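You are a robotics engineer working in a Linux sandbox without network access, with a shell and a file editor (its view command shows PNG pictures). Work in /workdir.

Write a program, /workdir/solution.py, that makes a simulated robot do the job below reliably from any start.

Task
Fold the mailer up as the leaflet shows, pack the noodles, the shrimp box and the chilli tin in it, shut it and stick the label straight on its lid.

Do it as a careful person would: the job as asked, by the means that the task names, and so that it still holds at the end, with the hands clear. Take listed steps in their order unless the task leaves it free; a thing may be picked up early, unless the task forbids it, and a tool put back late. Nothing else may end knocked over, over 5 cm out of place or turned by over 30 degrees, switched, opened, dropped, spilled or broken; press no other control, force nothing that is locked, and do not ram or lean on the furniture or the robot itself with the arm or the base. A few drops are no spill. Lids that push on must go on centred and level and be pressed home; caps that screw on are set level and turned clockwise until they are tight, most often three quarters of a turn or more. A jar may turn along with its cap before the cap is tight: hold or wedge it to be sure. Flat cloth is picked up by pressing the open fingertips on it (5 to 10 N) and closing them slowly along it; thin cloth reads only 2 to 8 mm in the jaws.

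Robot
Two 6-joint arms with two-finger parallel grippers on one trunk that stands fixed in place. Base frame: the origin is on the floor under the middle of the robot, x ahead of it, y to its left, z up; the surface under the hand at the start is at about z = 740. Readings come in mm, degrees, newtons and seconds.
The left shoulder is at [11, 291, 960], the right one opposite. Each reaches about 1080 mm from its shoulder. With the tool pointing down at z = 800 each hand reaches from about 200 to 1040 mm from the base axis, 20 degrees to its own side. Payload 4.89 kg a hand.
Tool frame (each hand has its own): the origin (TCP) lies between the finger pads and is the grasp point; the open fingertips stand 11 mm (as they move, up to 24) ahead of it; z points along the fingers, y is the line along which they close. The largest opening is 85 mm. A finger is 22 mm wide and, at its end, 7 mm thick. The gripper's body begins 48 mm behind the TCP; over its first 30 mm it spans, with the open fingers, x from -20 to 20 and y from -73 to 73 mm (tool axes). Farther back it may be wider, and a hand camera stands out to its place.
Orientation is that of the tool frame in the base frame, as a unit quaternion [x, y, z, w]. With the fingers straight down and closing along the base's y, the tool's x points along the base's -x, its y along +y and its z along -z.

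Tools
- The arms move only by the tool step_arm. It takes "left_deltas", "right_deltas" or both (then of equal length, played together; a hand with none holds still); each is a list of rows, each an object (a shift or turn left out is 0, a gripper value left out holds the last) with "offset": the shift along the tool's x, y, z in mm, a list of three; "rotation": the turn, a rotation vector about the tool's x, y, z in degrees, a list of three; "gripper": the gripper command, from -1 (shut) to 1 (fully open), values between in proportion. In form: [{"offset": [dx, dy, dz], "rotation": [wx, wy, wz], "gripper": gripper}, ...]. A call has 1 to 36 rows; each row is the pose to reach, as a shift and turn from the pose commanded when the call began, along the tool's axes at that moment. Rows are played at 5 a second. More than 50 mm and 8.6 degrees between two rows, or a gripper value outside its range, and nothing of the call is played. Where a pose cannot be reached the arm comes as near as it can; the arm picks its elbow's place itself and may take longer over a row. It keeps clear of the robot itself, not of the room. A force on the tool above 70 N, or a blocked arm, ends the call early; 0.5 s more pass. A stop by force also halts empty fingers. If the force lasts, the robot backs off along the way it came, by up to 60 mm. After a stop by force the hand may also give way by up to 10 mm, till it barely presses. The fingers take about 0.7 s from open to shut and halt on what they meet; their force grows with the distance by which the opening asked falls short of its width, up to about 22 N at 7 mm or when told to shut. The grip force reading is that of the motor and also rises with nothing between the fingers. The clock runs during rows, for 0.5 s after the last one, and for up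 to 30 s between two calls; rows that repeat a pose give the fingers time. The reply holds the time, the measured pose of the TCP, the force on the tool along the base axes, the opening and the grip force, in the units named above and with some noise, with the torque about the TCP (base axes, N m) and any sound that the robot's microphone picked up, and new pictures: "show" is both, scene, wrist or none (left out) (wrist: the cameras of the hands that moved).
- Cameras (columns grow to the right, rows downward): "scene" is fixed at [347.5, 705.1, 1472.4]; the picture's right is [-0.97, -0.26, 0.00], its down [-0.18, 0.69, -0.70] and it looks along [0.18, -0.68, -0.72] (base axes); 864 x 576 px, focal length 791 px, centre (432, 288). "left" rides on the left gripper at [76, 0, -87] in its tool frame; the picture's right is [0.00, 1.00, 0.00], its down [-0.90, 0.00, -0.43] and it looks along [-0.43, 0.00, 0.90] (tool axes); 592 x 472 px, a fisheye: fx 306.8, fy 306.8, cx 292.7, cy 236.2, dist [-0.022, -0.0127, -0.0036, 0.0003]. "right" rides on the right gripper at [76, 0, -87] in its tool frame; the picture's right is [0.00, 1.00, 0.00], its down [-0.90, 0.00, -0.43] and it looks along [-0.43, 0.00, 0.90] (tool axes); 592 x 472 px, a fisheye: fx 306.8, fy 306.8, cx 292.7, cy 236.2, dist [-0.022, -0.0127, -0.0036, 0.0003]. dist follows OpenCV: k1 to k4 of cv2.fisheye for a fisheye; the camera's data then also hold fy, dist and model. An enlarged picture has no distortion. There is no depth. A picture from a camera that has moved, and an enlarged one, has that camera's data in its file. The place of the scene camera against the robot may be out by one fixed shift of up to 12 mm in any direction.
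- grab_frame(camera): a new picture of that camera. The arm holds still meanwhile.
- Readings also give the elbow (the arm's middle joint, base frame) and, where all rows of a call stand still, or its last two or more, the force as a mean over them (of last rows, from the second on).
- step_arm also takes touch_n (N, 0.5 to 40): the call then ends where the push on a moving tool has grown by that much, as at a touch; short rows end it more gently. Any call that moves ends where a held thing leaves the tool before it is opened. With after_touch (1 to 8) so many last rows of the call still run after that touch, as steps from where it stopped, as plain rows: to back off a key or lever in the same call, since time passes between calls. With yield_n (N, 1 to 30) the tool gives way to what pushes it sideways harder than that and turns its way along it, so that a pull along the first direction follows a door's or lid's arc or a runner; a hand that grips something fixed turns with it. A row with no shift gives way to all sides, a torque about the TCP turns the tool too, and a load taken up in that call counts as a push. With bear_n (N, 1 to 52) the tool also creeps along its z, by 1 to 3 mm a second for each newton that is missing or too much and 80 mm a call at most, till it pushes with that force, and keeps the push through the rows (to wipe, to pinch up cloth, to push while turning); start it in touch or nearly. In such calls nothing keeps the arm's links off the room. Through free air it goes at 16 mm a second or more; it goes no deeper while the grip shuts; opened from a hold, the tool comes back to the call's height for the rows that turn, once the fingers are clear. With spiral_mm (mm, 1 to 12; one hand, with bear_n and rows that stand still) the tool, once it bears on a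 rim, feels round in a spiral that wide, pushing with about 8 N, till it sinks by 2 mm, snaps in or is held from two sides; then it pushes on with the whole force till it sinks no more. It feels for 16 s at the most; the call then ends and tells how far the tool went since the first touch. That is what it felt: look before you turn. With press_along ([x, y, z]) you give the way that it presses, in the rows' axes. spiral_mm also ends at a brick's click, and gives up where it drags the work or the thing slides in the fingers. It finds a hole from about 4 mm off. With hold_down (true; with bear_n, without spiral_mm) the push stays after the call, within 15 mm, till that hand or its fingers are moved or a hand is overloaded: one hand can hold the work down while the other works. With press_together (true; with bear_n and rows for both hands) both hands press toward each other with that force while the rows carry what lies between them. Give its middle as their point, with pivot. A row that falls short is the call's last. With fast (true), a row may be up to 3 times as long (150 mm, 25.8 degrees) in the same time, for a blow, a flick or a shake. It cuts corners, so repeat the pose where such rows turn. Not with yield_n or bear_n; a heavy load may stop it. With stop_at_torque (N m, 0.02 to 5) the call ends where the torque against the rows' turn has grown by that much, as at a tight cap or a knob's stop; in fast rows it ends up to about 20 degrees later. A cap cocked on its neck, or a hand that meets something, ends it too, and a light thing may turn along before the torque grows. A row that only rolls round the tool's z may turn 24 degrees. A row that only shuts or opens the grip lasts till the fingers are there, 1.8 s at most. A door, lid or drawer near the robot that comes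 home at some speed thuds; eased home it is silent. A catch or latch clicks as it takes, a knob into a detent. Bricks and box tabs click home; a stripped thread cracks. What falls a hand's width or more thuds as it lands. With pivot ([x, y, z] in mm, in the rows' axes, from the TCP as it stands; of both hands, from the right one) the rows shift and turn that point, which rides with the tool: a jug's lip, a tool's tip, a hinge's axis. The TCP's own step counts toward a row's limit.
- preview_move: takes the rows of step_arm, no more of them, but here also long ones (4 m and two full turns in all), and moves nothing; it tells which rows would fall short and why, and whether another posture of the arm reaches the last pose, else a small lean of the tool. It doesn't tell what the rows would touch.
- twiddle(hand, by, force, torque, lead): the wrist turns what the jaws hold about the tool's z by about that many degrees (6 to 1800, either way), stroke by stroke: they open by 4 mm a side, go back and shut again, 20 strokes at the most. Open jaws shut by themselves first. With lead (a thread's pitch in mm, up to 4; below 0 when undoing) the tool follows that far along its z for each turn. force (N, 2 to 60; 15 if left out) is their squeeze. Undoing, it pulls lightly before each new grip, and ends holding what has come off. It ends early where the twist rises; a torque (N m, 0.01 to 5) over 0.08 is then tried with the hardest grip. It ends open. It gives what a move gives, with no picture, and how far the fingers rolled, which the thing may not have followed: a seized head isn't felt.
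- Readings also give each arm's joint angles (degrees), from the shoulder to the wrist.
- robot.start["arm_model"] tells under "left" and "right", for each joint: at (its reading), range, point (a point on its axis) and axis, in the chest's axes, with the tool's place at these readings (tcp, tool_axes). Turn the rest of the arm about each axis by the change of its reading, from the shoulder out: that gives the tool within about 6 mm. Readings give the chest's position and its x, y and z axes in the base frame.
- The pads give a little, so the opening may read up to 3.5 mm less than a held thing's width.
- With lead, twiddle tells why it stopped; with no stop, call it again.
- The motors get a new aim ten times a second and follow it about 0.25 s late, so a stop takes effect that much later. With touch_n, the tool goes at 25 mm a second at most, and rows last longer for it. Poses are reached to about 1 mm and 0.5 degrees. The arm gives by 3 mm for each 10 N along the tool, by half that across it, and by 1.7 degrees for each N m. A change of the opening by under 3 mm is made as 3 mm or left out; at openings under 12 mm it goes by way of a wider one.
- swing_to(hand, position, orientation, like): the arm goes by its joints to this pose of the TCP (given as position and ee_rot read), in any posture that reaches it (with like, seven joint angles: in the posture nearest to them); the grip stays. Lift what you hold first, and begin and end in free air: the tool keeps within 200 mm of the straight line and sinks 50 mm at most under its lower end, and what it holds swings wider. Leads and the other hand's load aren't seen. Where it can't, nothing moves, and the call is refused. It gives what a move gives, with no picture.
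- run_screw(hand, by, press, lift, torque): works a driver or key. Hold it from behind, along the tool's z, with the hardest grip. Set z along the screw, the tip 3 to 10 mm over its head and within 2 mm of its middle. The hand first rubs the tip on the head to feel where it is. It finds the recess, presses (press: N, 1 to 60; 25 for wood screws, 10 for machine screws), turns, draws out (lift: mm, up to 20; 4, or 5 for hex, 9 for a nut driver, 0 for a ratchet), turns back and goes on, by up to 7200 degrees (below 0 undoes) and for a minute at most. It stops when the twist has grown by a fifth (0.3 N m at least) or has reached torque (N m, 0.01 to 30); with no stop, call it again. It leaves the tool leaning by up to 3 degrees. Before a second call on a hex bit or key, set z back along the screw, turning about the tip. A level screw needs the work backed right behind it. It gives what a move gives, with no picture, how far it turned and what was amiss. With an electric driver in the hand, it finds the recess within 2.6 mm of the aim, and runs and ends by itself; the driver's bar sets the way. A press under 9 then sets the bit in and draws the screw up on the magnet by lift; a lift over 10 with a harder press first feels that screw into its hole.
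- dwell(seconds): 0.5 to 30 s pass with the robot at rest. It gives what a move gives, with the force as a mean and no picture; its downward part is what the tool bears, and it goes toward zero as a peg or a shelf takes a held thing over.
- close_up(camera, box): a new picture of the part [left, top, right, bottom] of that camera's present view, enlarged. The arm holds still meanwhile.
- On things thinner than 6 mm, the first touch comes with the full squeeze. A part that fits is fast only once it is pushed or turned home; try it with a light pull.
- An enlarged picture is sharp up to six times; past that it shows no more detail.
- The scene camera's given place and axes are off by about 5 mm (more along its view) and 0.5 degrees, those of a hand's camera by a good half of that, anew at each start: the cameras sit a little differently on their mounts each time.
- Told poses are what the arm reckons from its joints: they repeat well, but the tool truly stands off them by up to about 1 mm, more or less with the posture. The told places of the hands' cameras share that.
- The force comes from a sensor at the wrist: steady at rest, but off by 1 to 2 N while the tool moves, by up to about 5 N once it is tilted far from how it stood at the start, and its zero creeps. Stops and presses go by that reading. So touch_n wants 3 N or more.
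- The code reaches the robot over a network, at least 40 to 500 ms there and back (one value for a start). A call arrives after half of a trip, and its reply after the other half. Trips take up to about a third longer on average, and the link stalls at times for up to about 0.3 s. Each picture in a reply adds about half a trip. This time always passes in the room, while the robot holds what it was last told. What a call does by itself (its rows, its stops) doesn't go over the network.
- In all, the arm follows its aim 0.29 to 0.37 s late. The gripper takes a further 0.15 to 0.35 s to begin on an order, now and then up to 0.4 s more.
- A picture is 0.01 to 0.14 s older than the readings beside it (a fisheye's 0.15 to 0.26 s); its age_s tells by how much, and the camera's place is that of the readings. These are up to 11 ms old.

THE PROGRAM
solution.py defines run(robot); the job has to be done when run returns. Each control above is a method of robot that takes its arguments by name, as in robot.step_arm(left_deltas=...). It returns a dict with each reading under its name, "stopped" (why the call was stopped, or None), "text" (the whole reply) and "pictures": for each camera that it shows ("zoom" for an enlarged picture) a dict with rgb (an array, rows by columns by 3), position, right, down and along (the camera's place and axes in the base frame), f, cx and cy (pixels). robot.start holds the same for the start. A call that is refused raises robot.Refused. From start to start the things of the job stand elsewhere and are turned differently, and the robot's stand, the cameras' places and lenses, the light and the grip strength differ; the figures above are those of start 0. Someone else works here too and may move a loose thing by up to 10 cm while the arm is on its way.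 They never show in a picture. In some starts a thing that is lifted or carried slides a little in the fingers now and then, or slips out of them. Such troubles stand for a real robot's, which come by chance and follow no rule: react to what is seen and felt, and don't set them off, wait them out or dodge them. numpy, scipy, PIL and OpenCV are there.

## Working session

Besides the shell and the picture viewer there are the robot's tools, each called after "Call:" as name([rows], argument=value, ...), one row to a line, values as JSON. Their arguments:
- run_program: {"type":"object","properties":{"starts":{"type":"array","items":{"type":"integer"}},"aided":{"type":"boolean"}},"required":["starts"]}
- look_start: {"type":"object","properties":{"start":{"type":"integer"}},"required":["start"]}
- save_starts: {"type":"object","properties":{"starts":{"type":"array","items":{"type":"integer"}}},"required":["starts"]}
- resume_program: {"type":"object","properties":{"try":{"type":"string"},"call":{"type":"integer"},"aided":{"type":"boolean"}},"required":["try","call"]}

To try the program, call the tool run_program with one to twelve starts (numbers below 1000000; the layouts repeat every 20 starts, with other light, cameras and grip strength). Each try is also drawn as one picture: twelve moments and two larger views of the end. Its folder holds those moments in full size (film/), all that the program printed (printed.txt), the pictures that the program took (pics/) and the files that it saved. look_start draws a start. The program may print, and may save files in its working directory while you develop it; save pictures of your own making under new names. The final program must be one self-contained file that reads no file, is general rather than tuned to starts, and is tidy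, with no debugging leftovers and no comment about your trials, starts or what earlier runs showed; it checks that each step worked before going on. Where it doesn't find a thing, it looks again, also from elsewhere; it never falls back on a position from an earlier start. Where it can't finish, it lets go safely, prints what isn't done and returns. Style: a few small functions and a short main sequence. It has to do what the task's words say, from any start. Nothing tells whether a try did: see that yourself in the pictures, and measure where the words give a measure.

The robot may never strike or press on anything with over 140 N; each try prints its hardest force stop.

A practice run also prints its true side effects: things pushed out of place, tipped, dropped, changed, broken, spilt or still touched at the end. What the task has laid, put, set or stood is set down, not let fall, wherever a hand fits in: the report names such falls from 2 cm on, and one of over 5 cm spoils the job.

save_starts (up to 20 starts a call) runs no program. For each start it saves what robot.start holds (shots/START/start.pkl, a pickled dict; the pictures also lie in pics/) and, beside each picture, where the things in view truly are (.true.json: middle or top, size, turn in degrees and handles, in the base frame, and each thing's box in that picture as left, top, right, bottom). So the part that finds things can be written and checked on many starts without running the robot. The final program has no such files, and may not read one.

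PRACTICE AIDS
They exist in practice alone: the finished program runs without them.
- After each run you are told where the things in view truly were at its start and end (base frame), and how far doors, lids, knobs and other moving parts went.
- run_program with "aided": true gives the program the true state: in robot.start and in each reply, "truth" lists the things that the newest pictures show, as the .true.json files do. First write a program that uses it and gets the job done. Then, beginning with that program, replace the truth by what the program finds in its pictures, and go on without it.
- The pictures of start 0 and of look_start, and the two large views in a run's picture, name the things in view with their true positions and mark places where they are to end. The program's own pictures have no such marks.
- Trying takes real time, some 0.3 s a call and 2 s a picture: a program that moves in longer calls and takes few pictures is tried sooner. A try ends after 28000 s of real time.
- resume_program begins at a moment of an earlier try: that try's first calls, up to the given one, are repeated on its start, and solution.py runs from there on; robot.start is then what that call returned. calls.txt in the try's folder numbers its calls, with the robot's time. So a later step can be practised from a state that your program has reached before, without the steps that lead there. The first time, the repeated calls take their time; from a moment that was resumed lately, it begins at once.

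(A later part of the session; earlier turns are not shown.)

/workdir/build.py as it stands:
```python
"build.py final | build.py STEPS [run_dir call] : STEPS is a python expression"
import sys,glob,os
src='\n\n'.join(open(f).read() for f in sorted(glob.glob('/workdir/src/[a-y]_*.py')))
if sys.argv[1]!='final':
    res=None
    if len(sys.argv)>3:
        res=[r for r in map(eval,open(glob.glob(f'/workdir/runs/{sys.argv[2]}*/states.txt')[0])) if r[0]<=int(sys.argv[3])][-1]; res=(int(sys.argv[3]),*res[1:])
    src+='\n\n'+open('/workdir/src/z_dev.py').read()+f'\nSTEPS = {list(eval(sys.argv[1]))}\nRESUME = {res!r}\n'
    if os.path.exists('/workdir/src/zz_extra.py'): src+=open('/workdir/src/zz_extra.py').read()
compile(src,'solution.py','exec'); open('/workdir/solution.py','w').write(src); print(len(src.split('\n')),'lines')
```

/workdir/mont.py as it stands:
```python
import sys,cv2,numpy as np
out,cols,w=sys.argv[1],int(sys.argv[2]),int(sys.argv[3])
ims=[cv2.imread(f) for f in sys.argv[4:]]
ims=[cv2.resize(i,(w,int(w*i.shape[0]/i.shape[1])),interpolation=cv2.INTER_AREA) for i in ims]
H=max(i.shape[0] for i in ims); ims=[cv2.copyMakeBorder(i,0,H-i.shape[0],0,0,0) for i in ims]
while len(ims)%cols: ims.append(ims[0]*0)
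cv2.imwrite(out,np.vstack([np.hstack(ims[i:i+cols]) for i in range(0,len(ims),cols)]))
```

```bash
cd /workdir && cat src/h_lid.py src/i_label.py src/j_main.py src/z_dev.py
```

```text
# ---------------------------------------------------------------- shutting

def fold_wing(arms, box, side):
    """Sweeps a wing forward with one finger, then pinches it flat on the lid; it springs back square."""
    name, R = f'{NAME[side]} wing', tilted(0, side * 60, side * Y)
    steady(arms, box, -side)
    B = frame_of(box)

    def swept(angle, clear=0):
        P = placed(name, {'back wall': 90, 'lid': np.interp(angle, [0, 20, 50, 90], [0, 7, 7, 2]), name: angle})
        u, v = np.interp(angle, [40, 90], [182.5, 189.5]), np.interp(angle, [40, 90], [137, 129])
        finger = np.interp(angle, [0, 45, 90], [42.5, 39, 36.5]) * X + 11 * R[:, 0]
        return B @ tips_at(apply(P, [u, side * v, -1.5 - clear]) + finger, R, 60)

    def at(u, v):
        return B @ tips_at((u, side * v, 128), R, 60)

    arms.travel({side: back(swept(0, 8), 70)}, grip=60)
    arms.go(side, swept(0, 8))
    arms.go(side, *map(swept, range(10, 91, 10)), at(50, 80), at(55, 68), at(58.5, 58), step=15)
    arms.grip(side, 0, 4)
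    arms.grip(side, 70, 1)
    arms.go(side, at(50, 75), at(45, 110), shift(at(45, 170), 40 * Z), step=30)
    stand_by(arms, box, LEFT, RIGHT)
    inspect(arms, box, NAME, {name: 94})
    if box[name] < 80:
        raise Failed(f'the {name} does not stay folded')


def lid_folds(slope, flap=0):
    return {'back wall': 90, 'lid': 90 - slope, 'flap': flap}


def crease_flap(arms, box):
    """Pinches the flap and bends it forward, so that it leans out over the tray."""
    steady(arms, box, RIGHT)

    def bent(slope, flap):
        P = placed('flap', lid_folds(slope, flap))
        R = pointing(-spin(15 * P[:3, 2]) @ P[:3, 0], Y)
        return frame_of(box) @ tips_at(apply(P, [292.5, 10, 0]), R)

    start = 90 - box.get('lid', 0), box.get('flap', 0)
    arms.travel({LEFT: back(bent(*start), 50)}, grip=50)
    arms.pinch(LEFT, bent(*start))
    arms.go(LEFT, *(bent(90 + min(flap / 3, 20), flap) for flap in np.linspace(start[1], 82, 13)), rest=2)
    arms.go(LEFT, bent(100, 65), bent(92, 55))
    arms.let_go(LEFT, 40)
    stand_by(arms, box, LEFT)
    inspect(arms, box, [LEFT], {'lid': 0, 'flap': 39})
    if box['flap'] < 25:
        raise Failed('the flap does not stay bent')


CUP = 52


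def finger_on(name, folds, u, lean, end):
    """The left hand, open by CUP, with its front (-1) or rear (1) fingertip on the outside of a panel."""
    P, R = placed(name, folds), tilted(-lean, 4, Y)
    way = end * np.sign(R[0, 1])
    corners = np.array([[x * a, way * (CUP / 2 + y), z] for x, y, z in ((11, 0, 0), (11, 6.5, 0), (7, 12.5, -6))
                        for a in (-1, 1)]) @ R.T
    lowest = corners[np.argmax(corners @ P[:3, 2])]
    return tips_at(apply(P, [u, 25, -1.5]) - lowest * [1, 0, 1], R, CUP)


def shut_lid(arms, box):
    """Cups the flap and the lid in the open hand, tucks the flap behind the front wall, and presses."""
    steady(arms, box, RIGHT)
    B = frame_of(box)

    def cupped(slope, flap):
        lean = np.degrees(np.arcsin((43 * np.sin(np.radians(flap)) + 2) / CUP)) - slope
        return B @ finger_on('flap', lid_folds(slope, flap), 297.5, max(lean, 0), -1)

    slopes = 85, 76, 68, 60, 53, 47, 41, 26
    flaps = 52, 66, 80, 93, 104, 112, 116, 116
    first = min(85, 90 - box['lid'] - 4)
    arms.travel({LEFT: shift(cupped(first, box['flap']), (15, 0, 25))}, grip=CUP)
    arms.go(LEFT, *(cupped(s, np.interp(s, slopes[::-1], flaps[::-1])) for s in np.linspace(first, 26, 24)), step=8)
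    arms.go(LEFT, *(B @ finger_on('lid', lid_folds(slope), 134.5 + u, 25, 1)
                    for slope, u in ((24, 80), (20, 92), (12, 100), (2, 104))), step=8)
    arms.bear(LEFT, 12)
    arms.rise(LEFT, 90)
    arms.travel({side: B @ pose((0, side * 200, 200), tilted(0, side * 20, side * Y)) for side in NAME},
                z=TABLE + 200, grip=85)
    outcomes = [box | {'lid': lid, 'flap': flap} for lid, flap in ((91, 88), (82, 92), (72, 98), (55, 50))]
    box.update(fit_mailer([arms.look(side) for side in NAME], outcomes, {}))
    if box['lid'] < 85:
        raise Failed('the lid does not stay shut')
# ---------------------------------------------------------------- labelling

LABEL_ON_LID = level(-1, -22, 75, 0)


def label_grip(turn, dip=35):
    """The left hand, turned to come from the left, on the label's near left corner, which it bends up by dip."""
    aside = np.sin(np.radians(turn))
    flat = tips_at((-26.3 - 11 * aside, 30 - 4 * aside, 0), spin(-turn * Z) @ pointing(X, -Y))
    return about(-15.3 * X, dip * Y) @ flat


def take_label(arms):
    """Pinches the label where it juts out from the feeder and peels it off. Returns the hand's turn."""
    L = look_closely(arms, 'label', lambda x, y: pose((x - 20, y + 15, FEEDER + 110), tilted(0, 0, -Y)), 38)

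    def way(turn):
        return [L @ shift(label_grip(turn), d) for d in ((-24, 0, 60), (-24, 0, 0), (0, 0, 0))]

    turn = next((t for t in (0, 30, 45, 60) if arms.reaches(LEFT, way(t))), None)
    if turn is None:
        raise Failed('the label is out of reach')
    above, before, grip = way(turn)
    arms.fly({LEFT: above})
    arms.go(LEFT, before, step=20)
    if arms.go(LEFT, grip, step=5, touch_n=6):
        raise Failed('the fingers do not get round the label')
    arms.grip(LEFT, 0, 3)
    arms.loads[LEFT] = 'label'
    arms.go(LEFT, shift(grip, L[:3, :3] @ (1, -2, 14)), step=2)
    arms.go(LEFT, shift(grip, L[:3, :3] @ (1, -2, 90)), step=15)
    return turn


def lay_label(arms, L, turn):
    """Sets the far edge of the hanging label on the lid, and swings the rest down about that edge."""
    def held(height):
        ahead = 61.3 - np.sqrt(61.3 ** 2 - min(height, 47) ** 2)
        return L @ shift(label_grip(turn, np.interp(height, [1, 36], [55, 35])), (ahead, 0, height))

    for T in (arms.goal[LEFT], held(90)):
        arms.fly({LEFT: shift(T, max(0, 570 - T[0, 3]) * X)})
    arms.go(LEFT, held(90), held(70))
    arms.go(LEFT, *map(held, (54, 47, 42, 36, 30, 23, 15, 5, 1)), step=5, rest=1)
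    arms.loads.clear()
    arms.let_go(RIGHT, 60)
    arms.travel({RIGHT: L @ tips_at((5, -25, 50), tilted(0, -35, -Y))}, z=TABLE + 140, grip=0)
    arms.hold_down(RIGHT, L @ tips_at((5, -5, 3), tilted(0, -35, -Y)), 12)
    arms.grip(LEFT, 12, 3)
    arms.go(LEFT, back(held(1), 30), step=3)
    arms.go(LEFT, back(held(1), 70), step=8)


def label_on_lid(arms, box, side):
    """The label, if a hand's camera sees it at about its place on the lid."""
    L = frame_of(box) @ LABEL_ON_LID
    return settle_label(arms.look(side), {'x': L[0, 3], 'y': L[1, 3], 'z': L[2, 3], 'yaw': box['yaw']})


def put_label(arms, box):
    steady(arms, box, RIGHT)
    if not label_on_lid(arms, box, LEFT):
        lay_label(arms, frame_of(box) @ LABEL_ON_LID, take_label(arms))
    stand_by(arms, box, LEFT)


def smooth_label(arms, box):
    """Presses the label down all over with the shut right hand, and checks that it lies straight."""
    for u, v in product((-31, 0, 31), (-31, 0, 31)):
        tips = frame_of(box) @ LABEL_ON_LID @ tips_at((u, v, 0), tilted(0, -10, -Y))
        arms.go(RIGHT, raised(arms.goal[RIGHT], tips[2, 3] + 20), shift(tips, 20 * Z), shift(tips, 8 * Z), grip=0)
        arms.go(RIGHT, shift(tips, -5 * Z), step=4, touch_n=8)
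    stand_by(arms, box, RIGHT)
    label = label_on_lid(arms, box, RIGHT) or label_on_lid(arms, box, LEFT)
    if not label or abs(label['yaw'] - box['yaw']) > 5:
        raise Failed('the label is not seen straight on the lid')
# ---------------------------------------------------------------- the job

TRIES = 4


def retreat(arms):
    """Sets down what a hand carries, lets go and draws both hands clear."""
    for side in NAME:
        with suppress(Failed):
            if arms.loads.pop(side, None) in GOODS:
                arms.go(side, shift(arms.goal[side], -150 * Z), step=5, touch_n=5)
            if arms.goal[side][2, 3] < CLEAR:
                arms.let_go(side, min(arms.get(side, 'grip_width') + 15, 85))
                arms.go(side, raised(arms.goal[side], CLEAR))


def attempt(arms, box, step, *arguments):
    """Does a step; if it fails, lets go, sees how the mailer stands now and tries again."""
    for tries in range(1, TRIES + 1):
        try:
            if tries > 1 and box:
                stand_by(arms, box, LEFT, RIGHT)
                inspect(arms, box, NAME)
            return step(arms, box, *arguments)
        except Failed as trouble:
            print(f'Trouble: {trouble}.')
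            retreat(arms)
            if tries == TRIES:
                raise


def plan(edge, low, high):
    """The steps of the job, given the table's edge and the range of y that is free."""
    middle = (low + high) / 2
    x, y = max(edge + 120, 440), min(low + 290, middle + 25)
    return {
        'fold the front wall': (fold_front, edge, y),
        'fold the back wall': (fold_back, x),
        'fold the right side': (fold_side, RIGHT, x, y),
        'fold the left side': (fold_side, LEFT, x, min(0, high - 375)),
        'place the tray': (place_tray, max(edge + 140, 500), middle),
        'pack the noodles': (pack, 'noodles', 3),
        'pack the shrimp box': (pack, 'shrimp box', 20),
        'pack the chilli tin': (pack, 'chilli tin', 36),
        'fold the right wing': (fold_wing, RIGHT),
        'fold the left wing': (fold_wing, LEFT),
        'crease the flap': (crease_flap,),
        'shut the lid': (shut_lid,),
        'put the label on': (put_label,),
        'smooth the label': (smooth_label,),
    }


def run(robot):
    arms, box = Arms(robot), {}
    steps = plan(0, 0, 0)
    try:
        steps = plan(*attempt(arms, box, survey))
        for name in list(steps):
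            attempt(arms, box, *steps[name])
            del steps[name]
    except (Failed, robot.Refused) as trouble:
        retreat(arms)
        print(f"Stopped, as {trouble}. Not done: {', '.join(steps)}.")
# ================================================================ development only
import time, traceback
np.set_printoptions(precision=1, suppress=True, linewidth=200)
TRUTH, CALLS = {}, [0]
import builtins
def print(*a):
    line = ' '.join(map(str, a)); open('log.txt', 'a').write(line + '\n')
    if LOUD or line.startswith(('Trouble', 'GAVE', 'end ', 'RESULT')): builtins.print(*((CALLS[0], STEP[0]) if not LOUD else ()), line)
LOUD, STEP = False, ['']
_call, _inspect, _attempt, _spot, _misfit = Arms.call, inspect, attempt, spot, misfit

def call(self, control, **a):
    r = _call(self, control, **a); CALLS[0] += 1
    for t in r.get('truth') or []: TRUTH[t['name']] = t
    if r['stopped'] and 'as was asked' not in r['stopped']: print('    stop', CALLS[0], r['stopped'][:100])
    for l in r['text'].split('\n'):
        if 'out of reach' in l or 'heard' in l: print('    ', CALLS[0], l[:200])
    return r
Arms.call = call

def reaches(self, side, poses):
    text = self.robot.preview_move(**{f'{NAME[side]}_deltas': deltas(self.goal[side], poses)})['text']; CALLS[0] += 1
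    print('    preview', text[:300].replace('\n', ' | '))
    return REACH(text)
REACH = lambda text: 'every row is in reach' in text
Arms.reaches = reaches

def tname(n): return 'mailer ' + {'flap': 'tuck flap'}.get(n, n.replace('wing', 'lid wing'))
def abbr(k): return ''.join(w[0] for w in k.split()).upper() if ' ' in k else k
LAST = [0]
def misfit(v, s):
    LAST.append(_misfit(v, s)); STATES.append(s)
    return LAST[-1]
STATES = []

def inspect(arms, box, sides, expected=()):
    TRUTH.clear(); LAST.clear(); STATES.clear(); t0 = time.process_time()
    try: B = _inspect(arms, box, sides, expected)
    except Failed:
        print('    misfit', CALLS[0], np.round(LAST, 3).tolist(), {abbr(k): round(x) for k, x in STATES[np.argmin(LAST)].items() if isinstance(k, str)}); raise
    m = TRUTH.get('mailer')
    err = np.array([box['x'] - m['centre'][0], box['y'] - m['centre'][1], (box['yaw'] - m['yaw']) % 180 - 90]) if m else ''
    print('  see', CALLS[0], np.array([box[k] for k in ('x', 'y', 'yaw')]), 'err', err, f'mf {min(LAST):.3f}/{len(LAST)} {time.process_time() - t0:.1f}s',
          *(f"{abbr(k)}={box[k]:.0f}/{TRUTH.get(tname(k), {}).get('now', '?')}" for k in dict(expected)))
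    return B

def spot(name, view):
    r = _spot(name, view); t = TRUTH.get(name)
    print('  spot', CALLS[0], name, r and np.array([r['x'], r['y'], r['z'], r['yaw'], r['merit']]), r and t and np.array([r['x'] - t['centre'][0], r['y'] - t['centre'][1], (r['yaw'] - t['yaw'] + 45) % 90 - 45]))
    return r

_fit = fit_mailer
def fit_mailer(views, guesses, spread):
    if not spread: LAST.clear(); STATES.clear()
    r = _fit(views, guesses, spread)
    if not spread and len(guesses) > 1: print('  lidcheck', np.round(LAST, 3), r.get('lid'), TRUTH.get('mailer lid', {}).get('now'))
    return r

def show(arms, box, tag, *keys, cams=('scene',)):
    TRUTH.clear()
    for c in cams: arms.call('grab_frame', camera=c)
    B = frame_of(box)
    print('  ', tag, *(x for s in NAME for x in (NAME[s][0], apply(inverse(B) @ arms.at(s), [0, 0, 24]), arms.get(s, 'contact_force'))),
          f"g={arms.get(1, 'grip_width'):.0f},{arms.get(-1, 'grip_width'):.0f}", *(f"{abbr(n[7:])}={t['now']}" for n, t in sorted(TRUTH.items()) if 'now' in t and abs(t['now']) > 4 and (not keys or any(k in n for k in keys))))

def attempt(arms, box, step, *a):
    STEP[0] = step.__name__ + str(a[:1])
    print(f"== {step.__name__} {a and np.array(a)} call {CALLS[0]} t {arms.read.get('t')}")
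    r = _attempt(arms, box, step, *a) if RETRY else step(arms, box, *a)
    if r: STATE['plan'] = [float(x) for x in r]; print('  plan', np.array(r), 'mounts', np.array([[arms.mounts[s, i] for i in range(6)] for s in NAME]).round(1).tolist())
    STATE.update(seen={n: {k: float(x) for k, x in t.items()} for n, t in arms.seen.items()}, box={k: float(x) for k, x in box.items()}, mounts={k: float(x) for k, x in arms.mounts.items()})
    open('states.txt', 'a').write(repr((CALLS[0], step.__name__, STATE)) + '\n')
    return r

STATE = {}
def run(robot):
    if RESUME:
        CALLS[0] = RESUME[0] + 1; STATE.update(RESUME[2]); robot.start.update(robot.dwell(seconds=0.5))
    arms, box = Arms(robot), dict(STATE.get('box', {}))
    arms.mounts.update(STATE.get('mounts', {})); arms.seen.update(STATE.get('seen', {}))
    if RESUME:
        arms.unsure.update(NAME); [arms.reckon(s) for s in NAME]
    try:
        steps = list(plan(*(STATE.get('plan') or attempt(arms, box, survey))).values())
        for i in STEPS: attempt(arms, box, *steps[i])
        EXTRA(arms, box)
        if 13 in STEPS:
            for c in ('scene', 'left', 'right'): arms.call('grab_frame', camera=c)
            if 'label' in TRUTH and 'mailer lid' in TRUTH:
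                a, b = (np.array(TRUTH[f'mailer {s} wall top']['centre']) for s in ('left', 'right'))
                yaw = np.degrees(np.arctan2(b[0] - a[0], a[1] - b[1])); M = inverse(level(*(a + b)[:2] / 2, TABLE, yaw))
                print('RESULT label', apply(M, TRUTH['label']['centre']), round(TRUTH['label']['yaw'] + 90 - yaw, 1), 'lid', TRUTH['mailer lid']['now'])
    except (Failed, robot.Refused) as trouble:
        print('GAVE UP', trouble, [f'{f.name}:{f.lineno}' for f in traceback.extract_tb(trouble.__traceback__)[3:]])
    print('end call', CALLS[0], 't', arms.read.get('t'))
RETRY = True
EXTRA = lambda arms, box: None
```

```bash
cd /workdir && python build.py 'range(14)'
```

```text
1320 lines
```

Call:
run_program(starts=[21,22,23,24,27,29])

```text
start 21: the program ran to its end; ended at 376 s after 161 calls; force stops 0; side effects: none; picture: runs/073_start21/film.png
truly, at the start (base frame, mm): mailer middle [505.0, 12.0, 741.0], turned -70.0 degrees; noodles middle [692.0, -309.0, 758.0], turned -64.0 degrees; mailer inside top [509.0, 13.0, 743.0], turned -70.0 degrees; shrimp box middle [610.0, -341.0, 758.0], turned -69.0 degrees; chilli tin middle [532.0, -381.0, 758.0], turned -66.0 degrees; label middle [640.0, 369.0, 815.0], turned -105.0 degrees; goods board middle [612.0, -345.0, 745.0], turned -66.0 degrees; mailer right inner wall middle [580.0, -189.0, 741.0], turned to 0.0 degrees (shut 90.0, open 0.0); mailer right wall top middle [566.0, -152.0, 741.0], turned to 0.0 degrees (shut 90.0, open 0.0); mailer right front ear middle [457.0, -137.0, 741.0], turned to -0.0 degrees (shut 90.0, open 0.0); mailer right outer wall middle [552.0, -115.0, 741.0], turned to 0.0 degrees (shut 90.0, open 0.0); mailer left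 back ear middle [553.0, 160.0, 741.0], turned to 0.0 degrees (shut 90.0, open 0.0); mailer left outer wall middle [458.0, 138.0, 741.0], turned to 0.0 degrees (shut 90.0, open 0.0); mailer left wall top middle [444.0, 175.0, 741.0], turned to 0.0 degrees (shut 90.0, open 0.0); mailer left inner wall middle [430.0, 212.0, 741.0], turned to 0.0 degrees (shut 90.0, open 0.0); mailer left lid wing middle [647.0, 187.0, 741.0], turned to 0.0 degrees (shut 90.0, open 0.0)
truly, at the end (base frame, mm): mailer middle [502.0, 51.0, 750.0], turned -87.0 degrees; noodles middle [692.0, -309.0, 758.0], turned -64.0 degrees; mailer inside top [506.0, 51.0, 751.0], turned -87.0 degrees; shrimp box middle [610.0, -341.0, 758.0], turned -69.0 degrees; chilli tin middle [532.0, -381.0, 758.0], turned -66.0 degrees; label middle [640.0, 369.0, 815.0], turned -105.0 degrees; mailer right front ear middle [431.0, -73.0, 791.0], turned to -24.6 degrees (shut 90.0, open 0.0); mailer left front ear middle [419.0, 167.0, 791.0], turned to -24.2 degrees (shut 90.0, open 0.0); mailer right wall top middle [511.0, -123.0, 750.0], turned to 0.1 degrees (shut 90.0, open 0.0); mailer left wall top middle [492.0, 226.0, 750.0], turned to 0.3 degrees (shut 90.0, open 0.0); mailer right outer wall middle [509.0, -84.0, 750.0], turned to 0.0 degrees (shut 90.0, open 0.0); mailer right inner wall middle [513.0, -163.0, 750.0], turned to 0.1 degrees (shut 90.0, open 0.0); mailer left inner wall middle [490.0, 265.0, 751.0], turned to 0.5 degrees (shut 90.0, open 0.0); mailer left outer wall middle [494.0, 186.0, 750.0], turned to 0.3 degrees (shut 90.0, open 0.0); mailer front wall middle [436.0, 48.0, 793.0], turned to 75.9 degrees (shut 90.0, open 0.0); mailer left back ear middle [591.0, 179.0, 742.0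], turned to -0.2 degrees (shut 90.0, open 0.0)
truly, parts that move: mailer right inner wall turns from 90 (shut) to 0 (open) degrees: 0 at the start, -0.2 to 0.8 on the way, 0.1 at the end; mailer right wall top turns from 90 (shut) to 0 (open) degrees: 0 at the start, -0.3 to 0.5 on the way, 0.1 at the end; mailer right front ear turns from 90 (shut) to 0 (open) degrees: -0 at the start, -57.5 to -0 on the way, -24.6 at the end; mailer right outer wall turns from 90 (shut) to 0 (open) degrees: 0 at the start, -1.3 to 1.1 on the way, 0 at the end; mailer left back ear turns from 90 (shut) to 0 (open) degrees: 0 at the start, -0.2 to 0.1 on the way, -0.2 at the end; mailer left outer wall turns from 90 (shut) to 0 (open) degrees: 0 at the start, -0.5 to 1.1 on the way, 0.3 at the end; mailer left wall top turns from 90 (shut) to 0 (open) degrees: 0 at the start, 0 to 0.3 on the way, 0.3 at the end; mailer left inner wall turns from 90 (shut) to 0 (open) degrees: 0 at the start, 0 to 0.5 on the way, 0.5 at the end
44 fold_back(np.int64(502),) Trouble: the card slipped from the fingers.
87 fold_back(np.int64(502),) Trouble: the back wall does not stay up.
124 fold_back(np.int64(502),) Trouble: the back wall does not stay up.
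161 fold_back(np.int64(502),) Trouble: the back wall does not stay up.
161 fold_back(np.int64(502),) GAVE UP the back wall does not stay up ['fold_back:798']
161 fold_back(np.int64(502),) end call 161 t 375.8

start 22: the program ran to its end; ended at 738 s after 324 calls; force stops 0; side effects: none; picture: runs/073_start22/film.png
truly, at the start (base frame, mm): mailer middle [464.0, 38.0, 741.0], turned -69.0 degrees; noodles middle [641.0, -309.0, 758.0], turned -67.0 degrees; mailer inside top [468.0, 39.0, 743.0], turned -69.0 degrees; shrimp box middle [557.0, -335.0, 758.0], turned -72.0 degrees; chilli tin middle [477.0, -371.0, 758.0], turned -69.0 degrees; label middle [588.0, 420.0, 815.0], turned -83.0 degrees; mailer left back ear middle [509.0, 187.0, 741.0], turned to 0.0 degrees (shut 90.0, open 0.0); mailer left lid wing middle [603.0, 215.0, 741.0], turned to 0.0 degrees (shut 90.0, open 0.0); mailer back wall middle [555.0, 74.0, 741.0], turned to -0.0 degrees (shut 90.0, open 0.0); mailer left outer wall middle [415.0, 163.0, 741.0], turned to 0.0 degrees (shut 90.0, open 0.0); mailer lid middle [645.0, 109.0, 741.0], turned to -0.0 degrees (shut 90.0, open 0.0); goods board middle [559.0, -340.0, 745.0], turned -69.0 degrees; mailer left wall top middle [400.0, 201.0, 741.0], turned to 0.0 degrees (shut 90.0, open 0.0); mailer left inner wall middle [386.0, 237.0, 741.0], turned to 0.0 degrees (shut 90.0, open 0.0); mailer right inner wall middle [542.0, -161.0, 741.0], turned to 0.0 degrees (shut 90.0, open 0.0); mailer tuck flap middle [731.0, 143.0, 741.0], turned to -0.0 degrees (shut 90.0, open 0.0)
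truly, at the end (base frame, mm): label middle [505.0, 45.0, 814.0], turned -88.0 degrees; mailer right wall top middle [501.0, -28.0, 814.0], turned to 92.9 degrees (shut 90.0, open 0.0); mailer left wall top middle [500.0, 162.0, 814.0], turned to 93.2 degrees (shut 90.0, open 0.0); mailer right lid wing middle [503.0, -18.0, 785.0], turned to 94.1 degrees (shut 90.0, open 0.0); mailer right outer wall middle [501.0, -32.0, 778.0], turned to 89.6 degrees (shut 90.0, open 0.0); mailer left lid wing middle [502.0, 151.0, 785.0], turned to 96.0 degrees (shut 90.0, open 0.0); mailer right inner wall middle [501.0, -25.0, 778.0], turned to 86.5 degrees (shut 90.0, open 0.0); mailer left outer wall middle [500.0, 165.0, 778.0], turned to 89.6 degrees (shut 90.0, open 0.0); mailer lid middle [502.0, 67.0, 812.0], turned to 91.5 degrees (shut 90.0, open 0.0); mailer front wall middle [439.0, 66.0, 778.0], turned to 89.4 degrees (shut 90.0, open 0.0); mailer back wall middle [562.0, 67.0, 778.0], turned to 90.7 degrees (shut 90.0, open 0.0); label feeder middle [614.0, 423.0, 777.0], turned -81.0 degrees; goods board middle [559.0, -340.0, 745.0], turned -69.0 degrees
truly, parts that move: mailer left back ear turns from 90 (shut) to 0 (open) degrees: 0 at the start, -47.6 to 172 on the way, 89.6 at the end; mailer left lid wing turns from 90 (shut) to 0 (open) degrees: 0 at the start, -1 to 172 on the way, 96 at the end; mailer back wall turns from 90 (shut) to 0 (open) degrees: -0 at the start, -0 to 153.6 on the way, 90.7 at the end; mailer left outer wall turns from 90 (shut) to 0 (open) degrees: 0 at the start, 0 to 90.4 on the way, 89.6 at the end; mailer lid turns from 90 (shut) to 0 (open) degrees: -0 at the start, -11.8 to 91.5 on the way, 91.5 at the end; mailer left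 wall top turns from 90 (shut) to 0 (open) degrees: 0 at the start, 0 to 98.3 on the way, 93.2 at the end; mailer left inner wall turns from 90 (shut) to 0 (open) degrees: 0 at the start, 0 to 109.8 on the way, 86.3 at the end; mailer right inner wall turns from 90 (shut) to 0 (open) degrees: 0 at the start, -0.5 to 110.6 on the way, 86.5 at the end
324 smooth_label() end call 324 t 736.0

start 23: the program ran to its end; ended at 596 s after 285 calls; force stops 0; side effects: none; picture: runs/073_start23/film.png
truly, at the start (base frame, mm): mailer middle [552.0, -31.0, 741.0], turned -62.0 degrees; noodles middle [677.0, -378.0, 758.0], turned -87.0 degrees; mailer inside top [556.0, -30.0, 743.0], turned -62.0 degrees; shrimp box middle [589.0, -375.0, 758.0], turned -92.0 degrees; chilli tin middle [501.0, -381.0, 758.0], turned -89.0 degrees; label middle [631.0, 338.0, 815.0], turned -124.0 degrees; goods board middle [589.0, -380.0, 745.0], turned -89.0 degrees; mailer left back ear middle [579.0, 122.0, 741.0], turned to 0.0 degrees (shut 90.0, open 0.0); mailer left lid wing middle [669.0, 162.0, 741.0], turned to 0.0 degrees (shut 90.0, open 0.0); mailer back wall middle [638.0, 15.0, 741.0], turned to -0.0 degrees (shut 90.0, open 0.0); mailer left outer wall middle [488.0, 87.0, 741.0], turned to 0.0 degrees (shut 90.0, open 0.0); mailer right inner wall middle [654.0, -220.0, 741.0], turned to 0.0 degrees (shut 90.0, open 0.0); mailer left wall top middle [469.0, 122.0, 741.0], turned to 0.0 degrees (shut 90.0, open 0.0); mailer lid middle [723.0, 61.0, 741.0], turned to -0.0 degrees (shut 90.0, open 0.0); label feeder middle [662.0, 318.0, 777.0], turned -124.0 degrees; mailer left inner wall middle [450.0, 157.0, 741.0], turned to 0.0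 degrees (shut 90.0, open 0.0)
truly, at the end (base frame, mm): mailer middle [500.0, -28.0, 741.0], turned -90.0 degrees; noodles middle [500.0, -29.0, 751.0], turned -90.0 degrees; mailer inside top [504.0, -28.0, 743.0], turned -90.0 degrees; shrimp box middle [499.0, -28.0, 768.0], turned -90.0 degrees; chilli tin middle [501.0, -381.0, 758.0], turned -89.0 degrees; label middle [631.0, 338.0, 815.0], turned -124.0 degrees; mailer tuck flap middle [566.0, -28.0, 967.0], turned to 0.5 degrees (shut 90.0, open 0.0); mailer left lid wing middle [563.0, 87.0, 875.0], turned to 0.1 degrees (shut 90.0, open 0.0); mailer lid middle [564.0, -28.0, 874.0], turned to -1.0 degrees (shut 90.0, open 0.0); mailer left wall top middle [500.0, 67.0, 814.0], turned to 93.7 degrees (shut 90.0, open 0.0); mailer right lid wing middle [564.0, -142.0, 875.0], turned to 0.4 degrees (shut 90.0, open 0.0); mailer right wall top middle [501.0, -123.0, 814.0], turned to 93.2 degrees (shut 90.0, open 0.0); mailer left outer wall middle [499.0, 70.0, 778.0], turned to 89.6 degrees (shut 90.0, open 0.0); mailer left inner wall middle [500.0, 63.0, 778.0], turned to 85.8 degrees (shut 90.0, open 0.0); mailer right outer wall middle [501.0, -127.0, 778.0], turned to 89.6 degrees (shut 90.0, open 0.0); mailer right inner wall middle [501.0, -119.0, 778.0], turned to 86.2 degrees (shut 90.0, open 0.0)
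truly, parts that move: mailer left back ear turns from 90 (shut) to 0 (open) degrees: 0 at the start, -53.6 to 171.4 on the way, 89.5 at the end; mailer left lid wing turns from 90 (shut) to 0 (open) degrees: 0 at the start, 0 to 0.1 on the way, 0.1 at the end; mailer back wall turns from 90 (shut) to 0 (open) degrees: -0 at the start, -0 to 155.4 on the way, 89.5 at the end; mailer left outer wall turns from 90 (shut) to 0 (open) degrees: 0 at the start, 0 to 90.3 on the way, 89.6 at the end; mailer right inner wall turns from 90 (shut) to 0 (open) degrees: 0 at the start, -0.5 to 109.8 on the way, 86.2 at the end; mailer left wall top turns from 90 (shut) to 0 (open) degrees: 0 at the start, 0 to 98.2 on the way, 93.7 at the end; mailer lid turns from 90 (shut) to 0 (open) degrees: -0 at the start, -1.8 to 1.1 on the way, -1 at the end; mailer left inner wall turns from 90 (shut) to 0 (open) degrees: 0 at the start, 0 to 104.3 on the way, 85.8 at the end
203 pack('shrimp box',) Trouble: the shrimp box is not seen in the tray.
231 pack('shrimp box',) Trouble: the shrimp box is not found.
256 pack('shrimp box',) Trouble: the shrimp box is not found.
281 pack('shrimp box',) Trouble: the shrimp box is not found.
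285 pack('shrimp box',) GAVE UP the shrimp box is not found ['pack:969', 'pick:939', 'look_closely:653', 'find:645']
285 pack('shrimp box',) end call 285 t 595.6

start 24: the program ran to its end; ended at 634 s after 313 calls; force stops 0; side effects: none; picture: runs/073_start24/film.png
truly, at the start (base frame, mm): mailer middle [413.0, 53.0, 741.0], turned -96.0 degrees; noodles middle [555.0, -297.0, 758.0], turned -94.0 degrees; mailer inside top [417.0, 53.0, 743.0], turned -96.0 degrees; shrimp box middle [468.0, -282.0, 758.0], turned -99.0 degrees; chilli tin middle [380.0, -278.0, 758.0], turned -96.0 degrees; label middle [549.0, 434.0, 815.0], turned -58.0 degrees; mailer left lid wing middle [619.0, 145.0, 741.0], turned to 0.0 degrees (shut 90.0, open 0.0); mailer lid middle [606.0, 32.0, 741.0], turned to -0.0 degrees (shut 90.0, open 0.0); mailer tuck flap middle [698.0, 21.0, 741.0], turned to -0.0 degrees (shut 90.0, open 0.0); mailer left back ear middle [522.0, 164.0, 741.0], turned to 0.0 degrees (shut 90.0, open 0.0); goods board middle [468.0, -287.0, 745.0], turned -96.0 degrees; mailer back wall middle [510.0, 42.0, 741.0], turned to -0.0 degrees (shut 90.0, open 0.0); mailer right lid wing middle [593.0, -82.0, 741.0], turned to 0.0 degrees (shut 90.0, open 0.0); mailer leaflet middle [945.0, 48.0, 873.0], turned -94.0 degrees; mailer right back ear middle [495.0, -79.0, 741.0], turned to 0.0 degrees (shut 90.0, open 0.0); mailer left outer wall middle [428.0, 187.0, 741.0], turned to 0.0 degrees (shut 90.0, open 0.0)
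truly, at the end (base frame, mm): label middle [501.0, 70.0, 814.0], turned -89.0 degrees; mailer right wall top middle [501.0, -2.0, 814.0], turned to 93.2 degrees (shut 90.0, open 0.0); mailer left wall top middle [499.0, 188.0, 814.0], turned to 93.2 degrees (shut 90.0, open 0.0); mailer right lid wing middle [502.0, 8.0, 785.0], turned to 93.5 degrees (shut 90.0, open 0.0); mailer left lid wing middle [501.0, 178.0, 785.0], turned to 94.0 degrees (shut 90.0, open 0.0); mailer right outer wall middle [501.0, -5.0, 778.0], turned to 89.6 degrees (shut 90.0, open 0.0); mailer right inner wall middle [501.0, 2.0, 778.0], turned to 86.2 degrees (shut 90.0, open 0.0); mailer left outer wall middle [499.0, 192.0, 778.0], turned to 89.6 degrees (shut 90.0, open 0.0); mailer left inner wall middle [499.0, 184.0, 778.0], turned to 86.2 degrees (shut 90.0, open 0.0); mailer lid middle [501.0, 93.0, 812.0], turned to 91.5 degrees (shut 90.0, open 0.0); mailer front wall middle [438.0, 92.0, 778.0], turned to 89.4 degrees (shut 90.0, open 0.0); mailer back wall middle [561.0, 94.0, 778.0], turned to 90.7 degrees (shut 90.0, open 0.0); mailer tuck flap middle [441.0, 93.0, 777.0], turned to 88.1 degrees (shut 90.0, open 0.0); label feeder middle [575.0, 450.0, 777.0], turned -57.0 degrees; goods board middle [468.0, -287.0, 745.0], turned -96.0 degrees
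truly, parts that move: mailer left lid wing turns from 90 (shut) to 0 (open) degrees: 0 at the start, -1.5 to 172 on the way, 94 at the end; mailer lid turns from 90 (shut) to 0 (open) degrees: -0 at the start, -11.6 to 91.5 on the way, 91.5 at the end; mailer tuck flap turns from 90 (shut) to 0 (open) degrees: -0 at the start, -0.3 to 112.4 on the way, 88.1 at the end; mailer left back ear turns from 90 (shut) to 0 (open) degrees: 0 at the start, -49.7 to 172 on the way, 89.6 at the end; mailer back wall turns from 90 (shut) to 0 (open) degrees: -0 at the start, -0 to 154.2 on the way, 90.7 at the end; mailer right lid wing turns from 90 (shut) to 0 (open) degrees: 0 at the start, 0 to 172 on the way, 93.5 at the end; mailer right back ear turns from 90 (shut) to 0 (open) degrees: 0 at the start, -49.7 to 165.9 on the way, 89.6 at the end; mailer left outer wall turns from 90 (shut) to 0 (open) degrees: 0 at the start, 0 to 90.3 on the way, 89.6 at the end
313 smooth_label() end call 313 t 633.9

start 27: the program ran to its end; ended at 86 s after 46 calls; force stops 1, the hardest at 70 N; side effects: none; picture: runs/073_start27/film.png
truly, at the start (base frame, mm): mailer middle [502.0, 59.0, 741.0], turned -68.0 degrees; noodles middle [682.0, -315.0, 758.0], turned -79.0 degrees; mailer inside top [506.0, 60.0, 743.0], turned -68.0 degrees; shrimp box middle [594.0, -323.0, 758.0], turned -84.0 degrees; chilli tin middle [508.0, -342.0, 758.0], turned -81.0 degrees; label middle [620.0, 395.0, 815.0], turned -96.0 degrees; mailer left back ear middle [547.0, 208.0, 741.0], turned to 0.0 degrees (shut 90.0, open 0.0); mailer left outer wall middle [453.0, 184.0, 741.0], turned to 0.0 degrees (shut 90.0, open 0.0); mailer left wall top middle [438.0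, 221.0, 741.0], turned to 0.0 degrees (shut 90.0, open 0.0); mailer left inner wall middle [424.0, 258.0, 741.0], turned to 0.0 degrees (shut 90.0, open 0.0); goods board middle [595.0, -328.0, 745.0], turned -81.0 degrees; mailer left lid wing middle [641.0, 237.0, 741.0], turned to 0.0 degrees (shut 90.0, open 0.0); mailer back wall middle [594.0, 95.0, 741.0], turned to -0.0 degrees (shut 90.0, open 0.0); mailer left front ear middle [367.0, 137.0, 741.0], turned to -0.0 degrees (shut 90.0, open 0.0); mailer lid middle [683.0, 130.0, 741.0], turned to -0.0 degrees (shut 90.0, open 0.0); label feeder middle [656.0, 391.0, 777.0], turned -96.0 degrees
truly, at the end (base frame, mm): mailer middle [525.0, 61.0, 742.0], turned -86.0 degrees; noodles middle [682.0, -315.0, 758.0], turned -79.0 degrees; mailer inside top [529.0, 61.0, 743.0], turned -86.0 degrees; shrimp box middle [594.0, -323.0, 758.0], turned -84.0 degrees; chilli tin middle [508.0, -342.0, 758.0], turned -81.0 degrees; label middle [620.0, 395.0, 815.0], turned -96.0 degrees; mailer right front ear middle [462.0, -66.0, 776.0], turned to -4.7 degrees (shut 90.0, open 0.0); mailer left front ear middle [447.0, 179.0, 776.0], turned to -4.7 degrees (shut 90.0, open 0.0); mailer left wall top middle [514.0, 235.0, 742.0], turned to 0.1 degrees (shut 90.0, open 0.0); mailer left outer wall middle [517.0, 195.0, 742.0], turned to -0.0 degrees (shut 90.0, open 0.0); mailer right wall top middle [536.0, -114.0, 742.0], turned to 0.1 degrees (shut 90.0, open 0.0); mailer left inner wall middle [512.0, 274.0, 742.0], turned to -0.0 degrees (shut 90.0, open 0.0); mailer right outer wall middle [534.0, -74.0, 742.0], turned to -0.0 degrees (shut 90.0, open 0.0); mailer right inner wall middle [538.0, -153.0,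 742.0], turned to -0.0 degrees (shut 90.0, open 0.0); mailer front wall middle [457.0, 56.0, 777.0], turned to 78.9 degrees (shut 90.0, open 0.0); mailer left back ear middle [614.0, 189.0, 742.0], turned to 0.0 degrees (shut 90.0, open 0.0)
truly, parts that move: mailer left back ear turns from 90 (shut) to 0 (open) degrees: 0 at the start, 0 to 0 on the way, 0 at the end; mailer left outer wall turns from 90 (shut) to 0 (open) degrees: 0 at the start, 0 to 0.1 on the way, -0 at the end; mailer left wall top turns from 90 (shut) to 0 (open) degrees: 0 at the start, 0 to 0.1 on the way, 0.1 at the end; mailer left inner wall turns from 90 (shut) to 0 (open) degrees: 0 at the start, 0 to 0 on the way, -0 at the end; mailer left lid wing turns from 90 (shut) to 0 (open) degrees: 0 at the start, 0 to 0 on the way, 0 at the end; mailer back wall turns from 90 (shut) to 0 (open) degrees: -0 at the start, -0 to -0 on the way, -0 at the end; mailer left front ear turns from 90 (shut) to 0 (open) degrees: -0 at the start, -9.8 to -0 on the way, -4.7 at the end; mailer lid turns from 90 (shut) to 0 (open) degrees: -0 at the start, -0 to -0 on the way, -0 at the end
31 fold_front(np.int64(382),) Trouble: a hand met something.
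40 fold_front(np.int64(382),) Trouble: the mailer is not seen in the shape that it should have.
43 fold_front(np.int64(382),) Trouble: the mailer is not seen in the shape that it should have.
46 fold_front(np.int64(382),) Trouble: the mailer is not seen in the shape that it should have.
46 fold_front(np.int64(382),) GAVE UP the mailer is not seen in the shape that it should have ['inspect:1257', 'inspect:621', 'fit_mailer:1274', 'fit_mailer:345']
46 fold_front(np.int64(382),) end call 46 t 85.3

start 29: the program ran to its end; ended at 659 s after 312 calls; force stops 0; side effects: none; picture: runs/073_start29/film.png
truly, at the start (base frame, mm): mailer middle [489.0, -84.0, 741.0], turned -78.0 degrees; noodles middle [708.0, -412.0, 758.0], turned -77.0 degrees; mailer inside top [493.0, -83.0, 743.0], turned -78.0 degrees; shrimp box middle [620.0, -424.0, 758.0], turned -82.0 degrees; chilli tin middle [535.0, -446.0, 758.0], turned -79.0 degrees; label middle [582.0, 297.0, 815.0], turned -73.0 degrees; mailer left back ear middle [558.0, 56.0, 741.0], turned to 0.0 degrees (shut 90.0, open 0.0); mailer back wall middle [585.0, -63.0, 741.0], turned to -0.0 degrees (shut 90.0, open 0.0); mailer left outer wall middle [460.0, 48.0, 741.0], turned to 0.0 degrees (shut 90.0, open 0.0); mailer left lid wing middle [655.0, 69.0, 741.0], turned to 0.0 degrees (shut 90.0, open 0.0); goods board middle [621.0, -429.0, 745.0], turned -79.0 degrees; mailer left wall top middle [452.0, 87.0, 741.0], turned to 0.0 degrees (shut 90.0, open 0.0); mailer lid middle [679.0, -43.0, 741.0], turned to -0.0 degrees (shut 90.0, open 0.0); mailer left inner wall middle [444.0, 125.0, 741.0], turned to 0.0 degrees (shut 90.0, open 0.0); mailer left front ear middle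 [369.0, 15.0, 741.0], turned to -0.0 degrees (shut 90.0, open 0.0); mailer front wall middle [394.0, -105.0, 741.0], turned to 0.0 degrees (shut 90.0, open 0.0)
truly, at the end (base frame, mm): label middle [529.0, -69.0, 814.0], turned -88.0 degrees; mailer right wall top middle [524.0, -142.0, 814.0], turned to 94.2 degrees (shut 90.0, open 0.0); mailer left wall top middle [522.0, 49.0, 814.0], turned to 93.3 degrees (shut 90.0, open 0.0); mailer right lid wing middle [525.0, -132.0, 785.0], turned to 93.8 degrees (shut 90.0, open 0.0); mailer right outer wall middle [524.0, -145.0, 778.0], turned to 89.7 degrees (shut 90.0, open 0.0); mailer left lid wing middle [524.0, 39.0, 785.0], turned to 93.9 degrees (shut 90.0, open 0.0); mailer right inner wall middle [524.0, -138.0, 778.0], turned to 85.2 degrees (shut 90.0, open 0.0); mailer lid middle [524.0, -46.0, 812.0], turned to 91.5 degrees (shut 90.0, open 0.0); mailer left outer wall middle [522.0, 52.0, 778.0], turned to 89.6 degrees (shut 90.0, open 0.0); mailer back wall middle [584.0, -46.0, 778.0], turned to 90.7 degrees (shut 90.0, open 0.0); mailer front wall middle [461.0, -47.0, 778.0], turned to 89.4 degrees (shut 90.0, open 0.0); mailer tuck flap middle [464.0, -47.0, 777.0], turned to 88.1 degrees (shut 90.0, open 0.0); label feeder middle [607.0, 307.0, 777.0], turned -74.0 degrees; goods board middle [621.0, -429.0, 745.0], turned -79.0 degrees
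truly, parts that move: mailer left back ear turns from 90 (shut) to 0 (open) degrees: 0 at the start, -44 to 172 on the way, 89.6 at the end; mailer back wall turns from 90 (shut) to 0 (open) degrees: -0 at the start, -0 to 152.7 on the way, 90.7 at the end; mailer left outer wall turns from 90 (shut) to 0 (open) degrees: 0 at the start, 0 to 90.3 on the way, 89.6 at the end; mailer left lid wing turns from 90 (shut) to 0 (open) degrees: 0 at the start, -0.2 to 172 on the way, 93.9 at the end; mailer left wall top turns from 90 (shut) to 0 (open) degrees: 0 at the start, 0 to 98.5 on the way, 93.3 at the end; mailer lid turns from 90 (shut) to 0 (open) degrees: -0 at the start, -12.7 to 91.5 on the way, 91.5 at the end; mailer left inner wall turns from 90 (shut) to 0 (open) degrees: 0 at the start, 0 to 110.9 on the way, 86.2 at the end; mailer left front ear turns from 90 (shut) to 0 (open) degrees: -0 at the start, -66.1 to 164.2 on the way, 89.6 at the end
312 smooth_label() end call 312 t 658.3
```

```bash
cd /workdir && cat runs/073_start21/log.txt; echo; cat runs/073_start27/log.txt; echo; tail -42 runs/073_start23/log.txt; cat tmp/sel.py
```

```text
== survey () call 0 t 0.0
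  spot 6 label [641.8 372.3 815.  -15.5  92.4] None
  spot 6 noodles [ 692.  -310.   750.    26.     0.8] None
  spot 6 shrimp box [ 611.  -340.   750.    22.     0.8] None
  spot 6 chilli tin [ 533.  -382.   750.     0.     0.9] None
  plan [ 382.  -228.   289.5] mounts [[3.4, -1.8, -4.3, -0.5, 0.1, 0.1], [0.8, 0.5, -3.4, 0.0, -0.1, 0.0]]
== fold_front [382.   55.8] call 7 t 13.9
  see 10 [504.9  12.4  20.2] err  mf 0.001/1 0.3s
  see 19 [497.2  48.3   4.4] err  mf 0.013/2 0.7s
  see 22 [493.1  54.5   0.6] err  mf 0.012/3 1.0s
  see 25 [492.2  55.3   0.9] err  mf 0.000/1 0.1s
  see 35 [499.1  53.1   3.5] err  mf 0.000/1 0.6s FW=83/? LFE=-28/? RFE=-27/?
== fold_back [502] call 35 t 76.4
  see 37 [499.5  53.1   3.4] err  mf 0.000/1 0.2s
    stop 44 stopped in row 13 (right hand): the held thing left the tool; the commanded pose is now the measured
Trouble: the card slipped from the fingers.
  see 53 [499.2  53.7   3.5] err  mf 0.001/1 0.4s
  see 55 [499.6  53.9   3.4] err  mf 0.001/1 0.2s
  see 71 [497.1  53.5   3.3] err  mf 0.000/1 0.6s tip=12/? BW=12/? FW=69/?
  see 73 [496.8  53.5   3.3] err  mf 0.000/1 0.2s
  see 77 [497.3  53.4   3.4] err  mf 0.000/1 0.2s BW=12/?
  see 87 [496.8  53.6   3.3] err  mf 0.001/2 0.9s BW=0/? FW=82/? LBE=1/? RBE=1/?
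Trouble: the back wall does not stay up.
  see 90 [496.7  53.5   3.3] err  mf 0.001/1 0.4s
  see 92 [496.8  53.6   3.3] err  mf 0.002/1 0.3s
  see 108 [500.5  52.9   3.1] err  mf 0.000/1 0.5s tip=12/? BW=13/? FW=73/?
  see 110 [500.4  53.2   3. ] err  mf 0.000/1 0.2s
  see 114 [500.7  52.9   3.2] err  mf 0.000/1 0.2s BW=12/?
  see 124 [500.5  53.    3.2] err  mf 0.001/2 1.0s BW=0/? FW=82/? LBE=1/? RBE=1/?
Trouble: the back wall does not stay up.
  see 127 [500.4  52.9   3.2] err  mf 0.001/1 0.4s
  see 129 [500.6  53.1   3.1] err  mf 0.002/1 0.2s
  see 145 [500.   51.9   3. ] err  mf 0.000/1 0.4s tip=13/? BW=13/? FW=73/?
  see 147 [499.8  52.2   2.9] err  mf 0.000/1 0.2s
  see 151 [500.2  52.    3. ] err  mf 0.000/1 0.1s BW=12/?
  see 161 [500.2  52.1   3. ] err  mf 0.001/2 0.8s BW=0/? FW=82/? LBE=1/? RBE=0/?
Trouble: the back wall does not stay up.
GAVE UP the back wall does not stay up ['fold_back:798']
end call 161 t 375.8

== survey () call 0 t 0.0
  spot 6 label [622.1 397.5 815.   -5.6  87.7] None
  spot 6 noodles [ 680. -316.  750.   10.    1.] None
  spot 6 shrimp box [ 593.  -325.   750.     6.     0.9] None
  spot 6 chilli tin [ 509.  -343.   750.     0.     0.9] None
  plan [ 382.  -234.   329.2] mounts [[3.8, 0.5, 2.7, -0.1, -0.1, 0.0], [3.6, -0.1, 1.1, -0.3, -0.3, 0.0]]
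== fold_front [382  56] call 7 t 13.3
  see 10 [503.6  60.2  21.1] err  mf 0.000/1 0.3s
  see 19 [494.9  55.6   5.3] err  mf 0.005/2 0.8s
  see 22 [493.6  55.4   1.3] err  mf 0.008/1 0.3s
  see 25 [492.   57.4   1.3] err  mf 0.000/1 0.2s
    stop 31 stopped in row 29 (left hand): the force on the tool passed its limit at 70 N (the readings are from
Trouble: a hand met something.
    misfit 40 [0.17499999701976776, 0.10499999672174454, 0.10499999672174454, 0.10499999672174454, 0.10499999672174454] {'x': 526, 'y': 61, 'yaw': 3}
Trouble: the mailer is not seen in the shape that it should have.
    misfit 43 [0.16099999845027924, 0.10400000214576721, 0.10400000214576721, 0.10400000214576721, 0.10400000214576721] {'x': 526, 'y': 61, 'yaw': 3}
Trouble: the mailer is not seen in the shape that it should have.
    misfit 46 [0.16500000655651093, 0.10499999672174454, 0.10499999672174454, 0.10499999672174454, 0.10499999672174454] {'x': 526, 'y': 61, 'yaw': 3}
Trouble: the mailer is not seen in the shape that it should have.
GAVE UP the mailer is not seen in the shape that it should have ['inspect:1257', 'inspect:621', 'fit_mailer:1274', 'fit_mailer:345']
end call 46 t 85.3

  see 165 [ 456.6 -136.3    0.3] err  mf 0.002/1 0.3s
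  see 173 [498.6 -25.9  -0. ] err  mf 0.001/1 0.5s BW=90/? FW=90/?
== pack ['noodles' '3'] call 173 t 383.5
  see 176 [498.8 -25.4  -0.1] err  mf 0.001/1 0.2s
  see 180 [498.2 -25.8   0.1] err  mf 0.000/1 0.2s
  spot 183 noodles [ 677.  -376.   750.     2.     0.9] None
== pack ['shrimp box' '20'] call 192 t 425.2
  spot 194 shrimp box [ 590.  -373.   750.    -2.     0.9] None
Trouble: the shrimp box is not seen in the tray.
    stop 205 stopped in row 2 (left hand): the held thing left the tool; the commanded pose is now the measured o
  see 213 [498.8 -25.8   0.2] err  mf 0.008/1 0.6s
  see 216 [499.  -26.1   0.1] err  mf 0.013/1 0.3s
  see 220 [498.8 -25.4   0.2] err  mf 0.005/1 0.2s
  spot 223 shrimp box None None
  spot 225 shrimp box None None
  spot 227 shrimp box None None
  spot 229 shrimp box None None
  spot 231 shrimp box None None
Trouble: the shrimp box is not found.
    stop 233 stopped in row 2 (left hand): the held thing left the tool; the commanded pose is now the measured o
  see 238 [499.5 -26.    0.2] err  mf 0.006/1 0.5s
  see 241 [499.8 -26.4   0.2] err  mf 0.009/1 0.3s
  see 245 [499.4 -26.2   0.3] err  mf 0.004/1 0.3s
  spot 248 shrimp box None None
  spot 250 shrimp box None None
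  spot 252 shrimp box None None
  spot 254 shrimp box None None
  spot 256 shrimp box None None
Trouble: the shrimp box is not found.
    stop 258 stopped in row 2 (left hand): the held thing left the tool; the commanded pose is now the measured o
  see 263 [499.5 -26.3   0.2] err  mf 0.008/1 0.5s
  see 266 [499.3 -26.1   0.2] err  mf 0.005/1 0.3s
  see 270 [499.5 -26.4   0.3] err  mf 0.004/1 0.2s
  spot 273 shrimp box None None
  spot 275 shrimp box None None
  spot 277 shrimp box None None
  spot 279 shrimp box None None
  spot 281 shrimp box None None
Trouble: the shrimp box is not found.
    stop 283 stopped in row 2 (left hand): the held thing left the tool; the commanded pose is now the measured o
GAVE UP the shrimp box is not found ['pack:969', 'pick:939', 'look_closely:653', 'find:645']
end call 285 t 595.6
"sel.py cols width run:n ... -> tmp/o.png"
import sys,glob,os
fs=[glob.glob(f"/workdir/runs/{a.split(':')[0]}*/pics/{int(a.split(':')[1]):03d}_*.png")[0] for a in sys.argv[3:]]
os.system(f"python /workdir/mont.py /workdir/tmp/o.png {sys.argv[1]} {sys.argv[2]} "+' '.join(fs))
```

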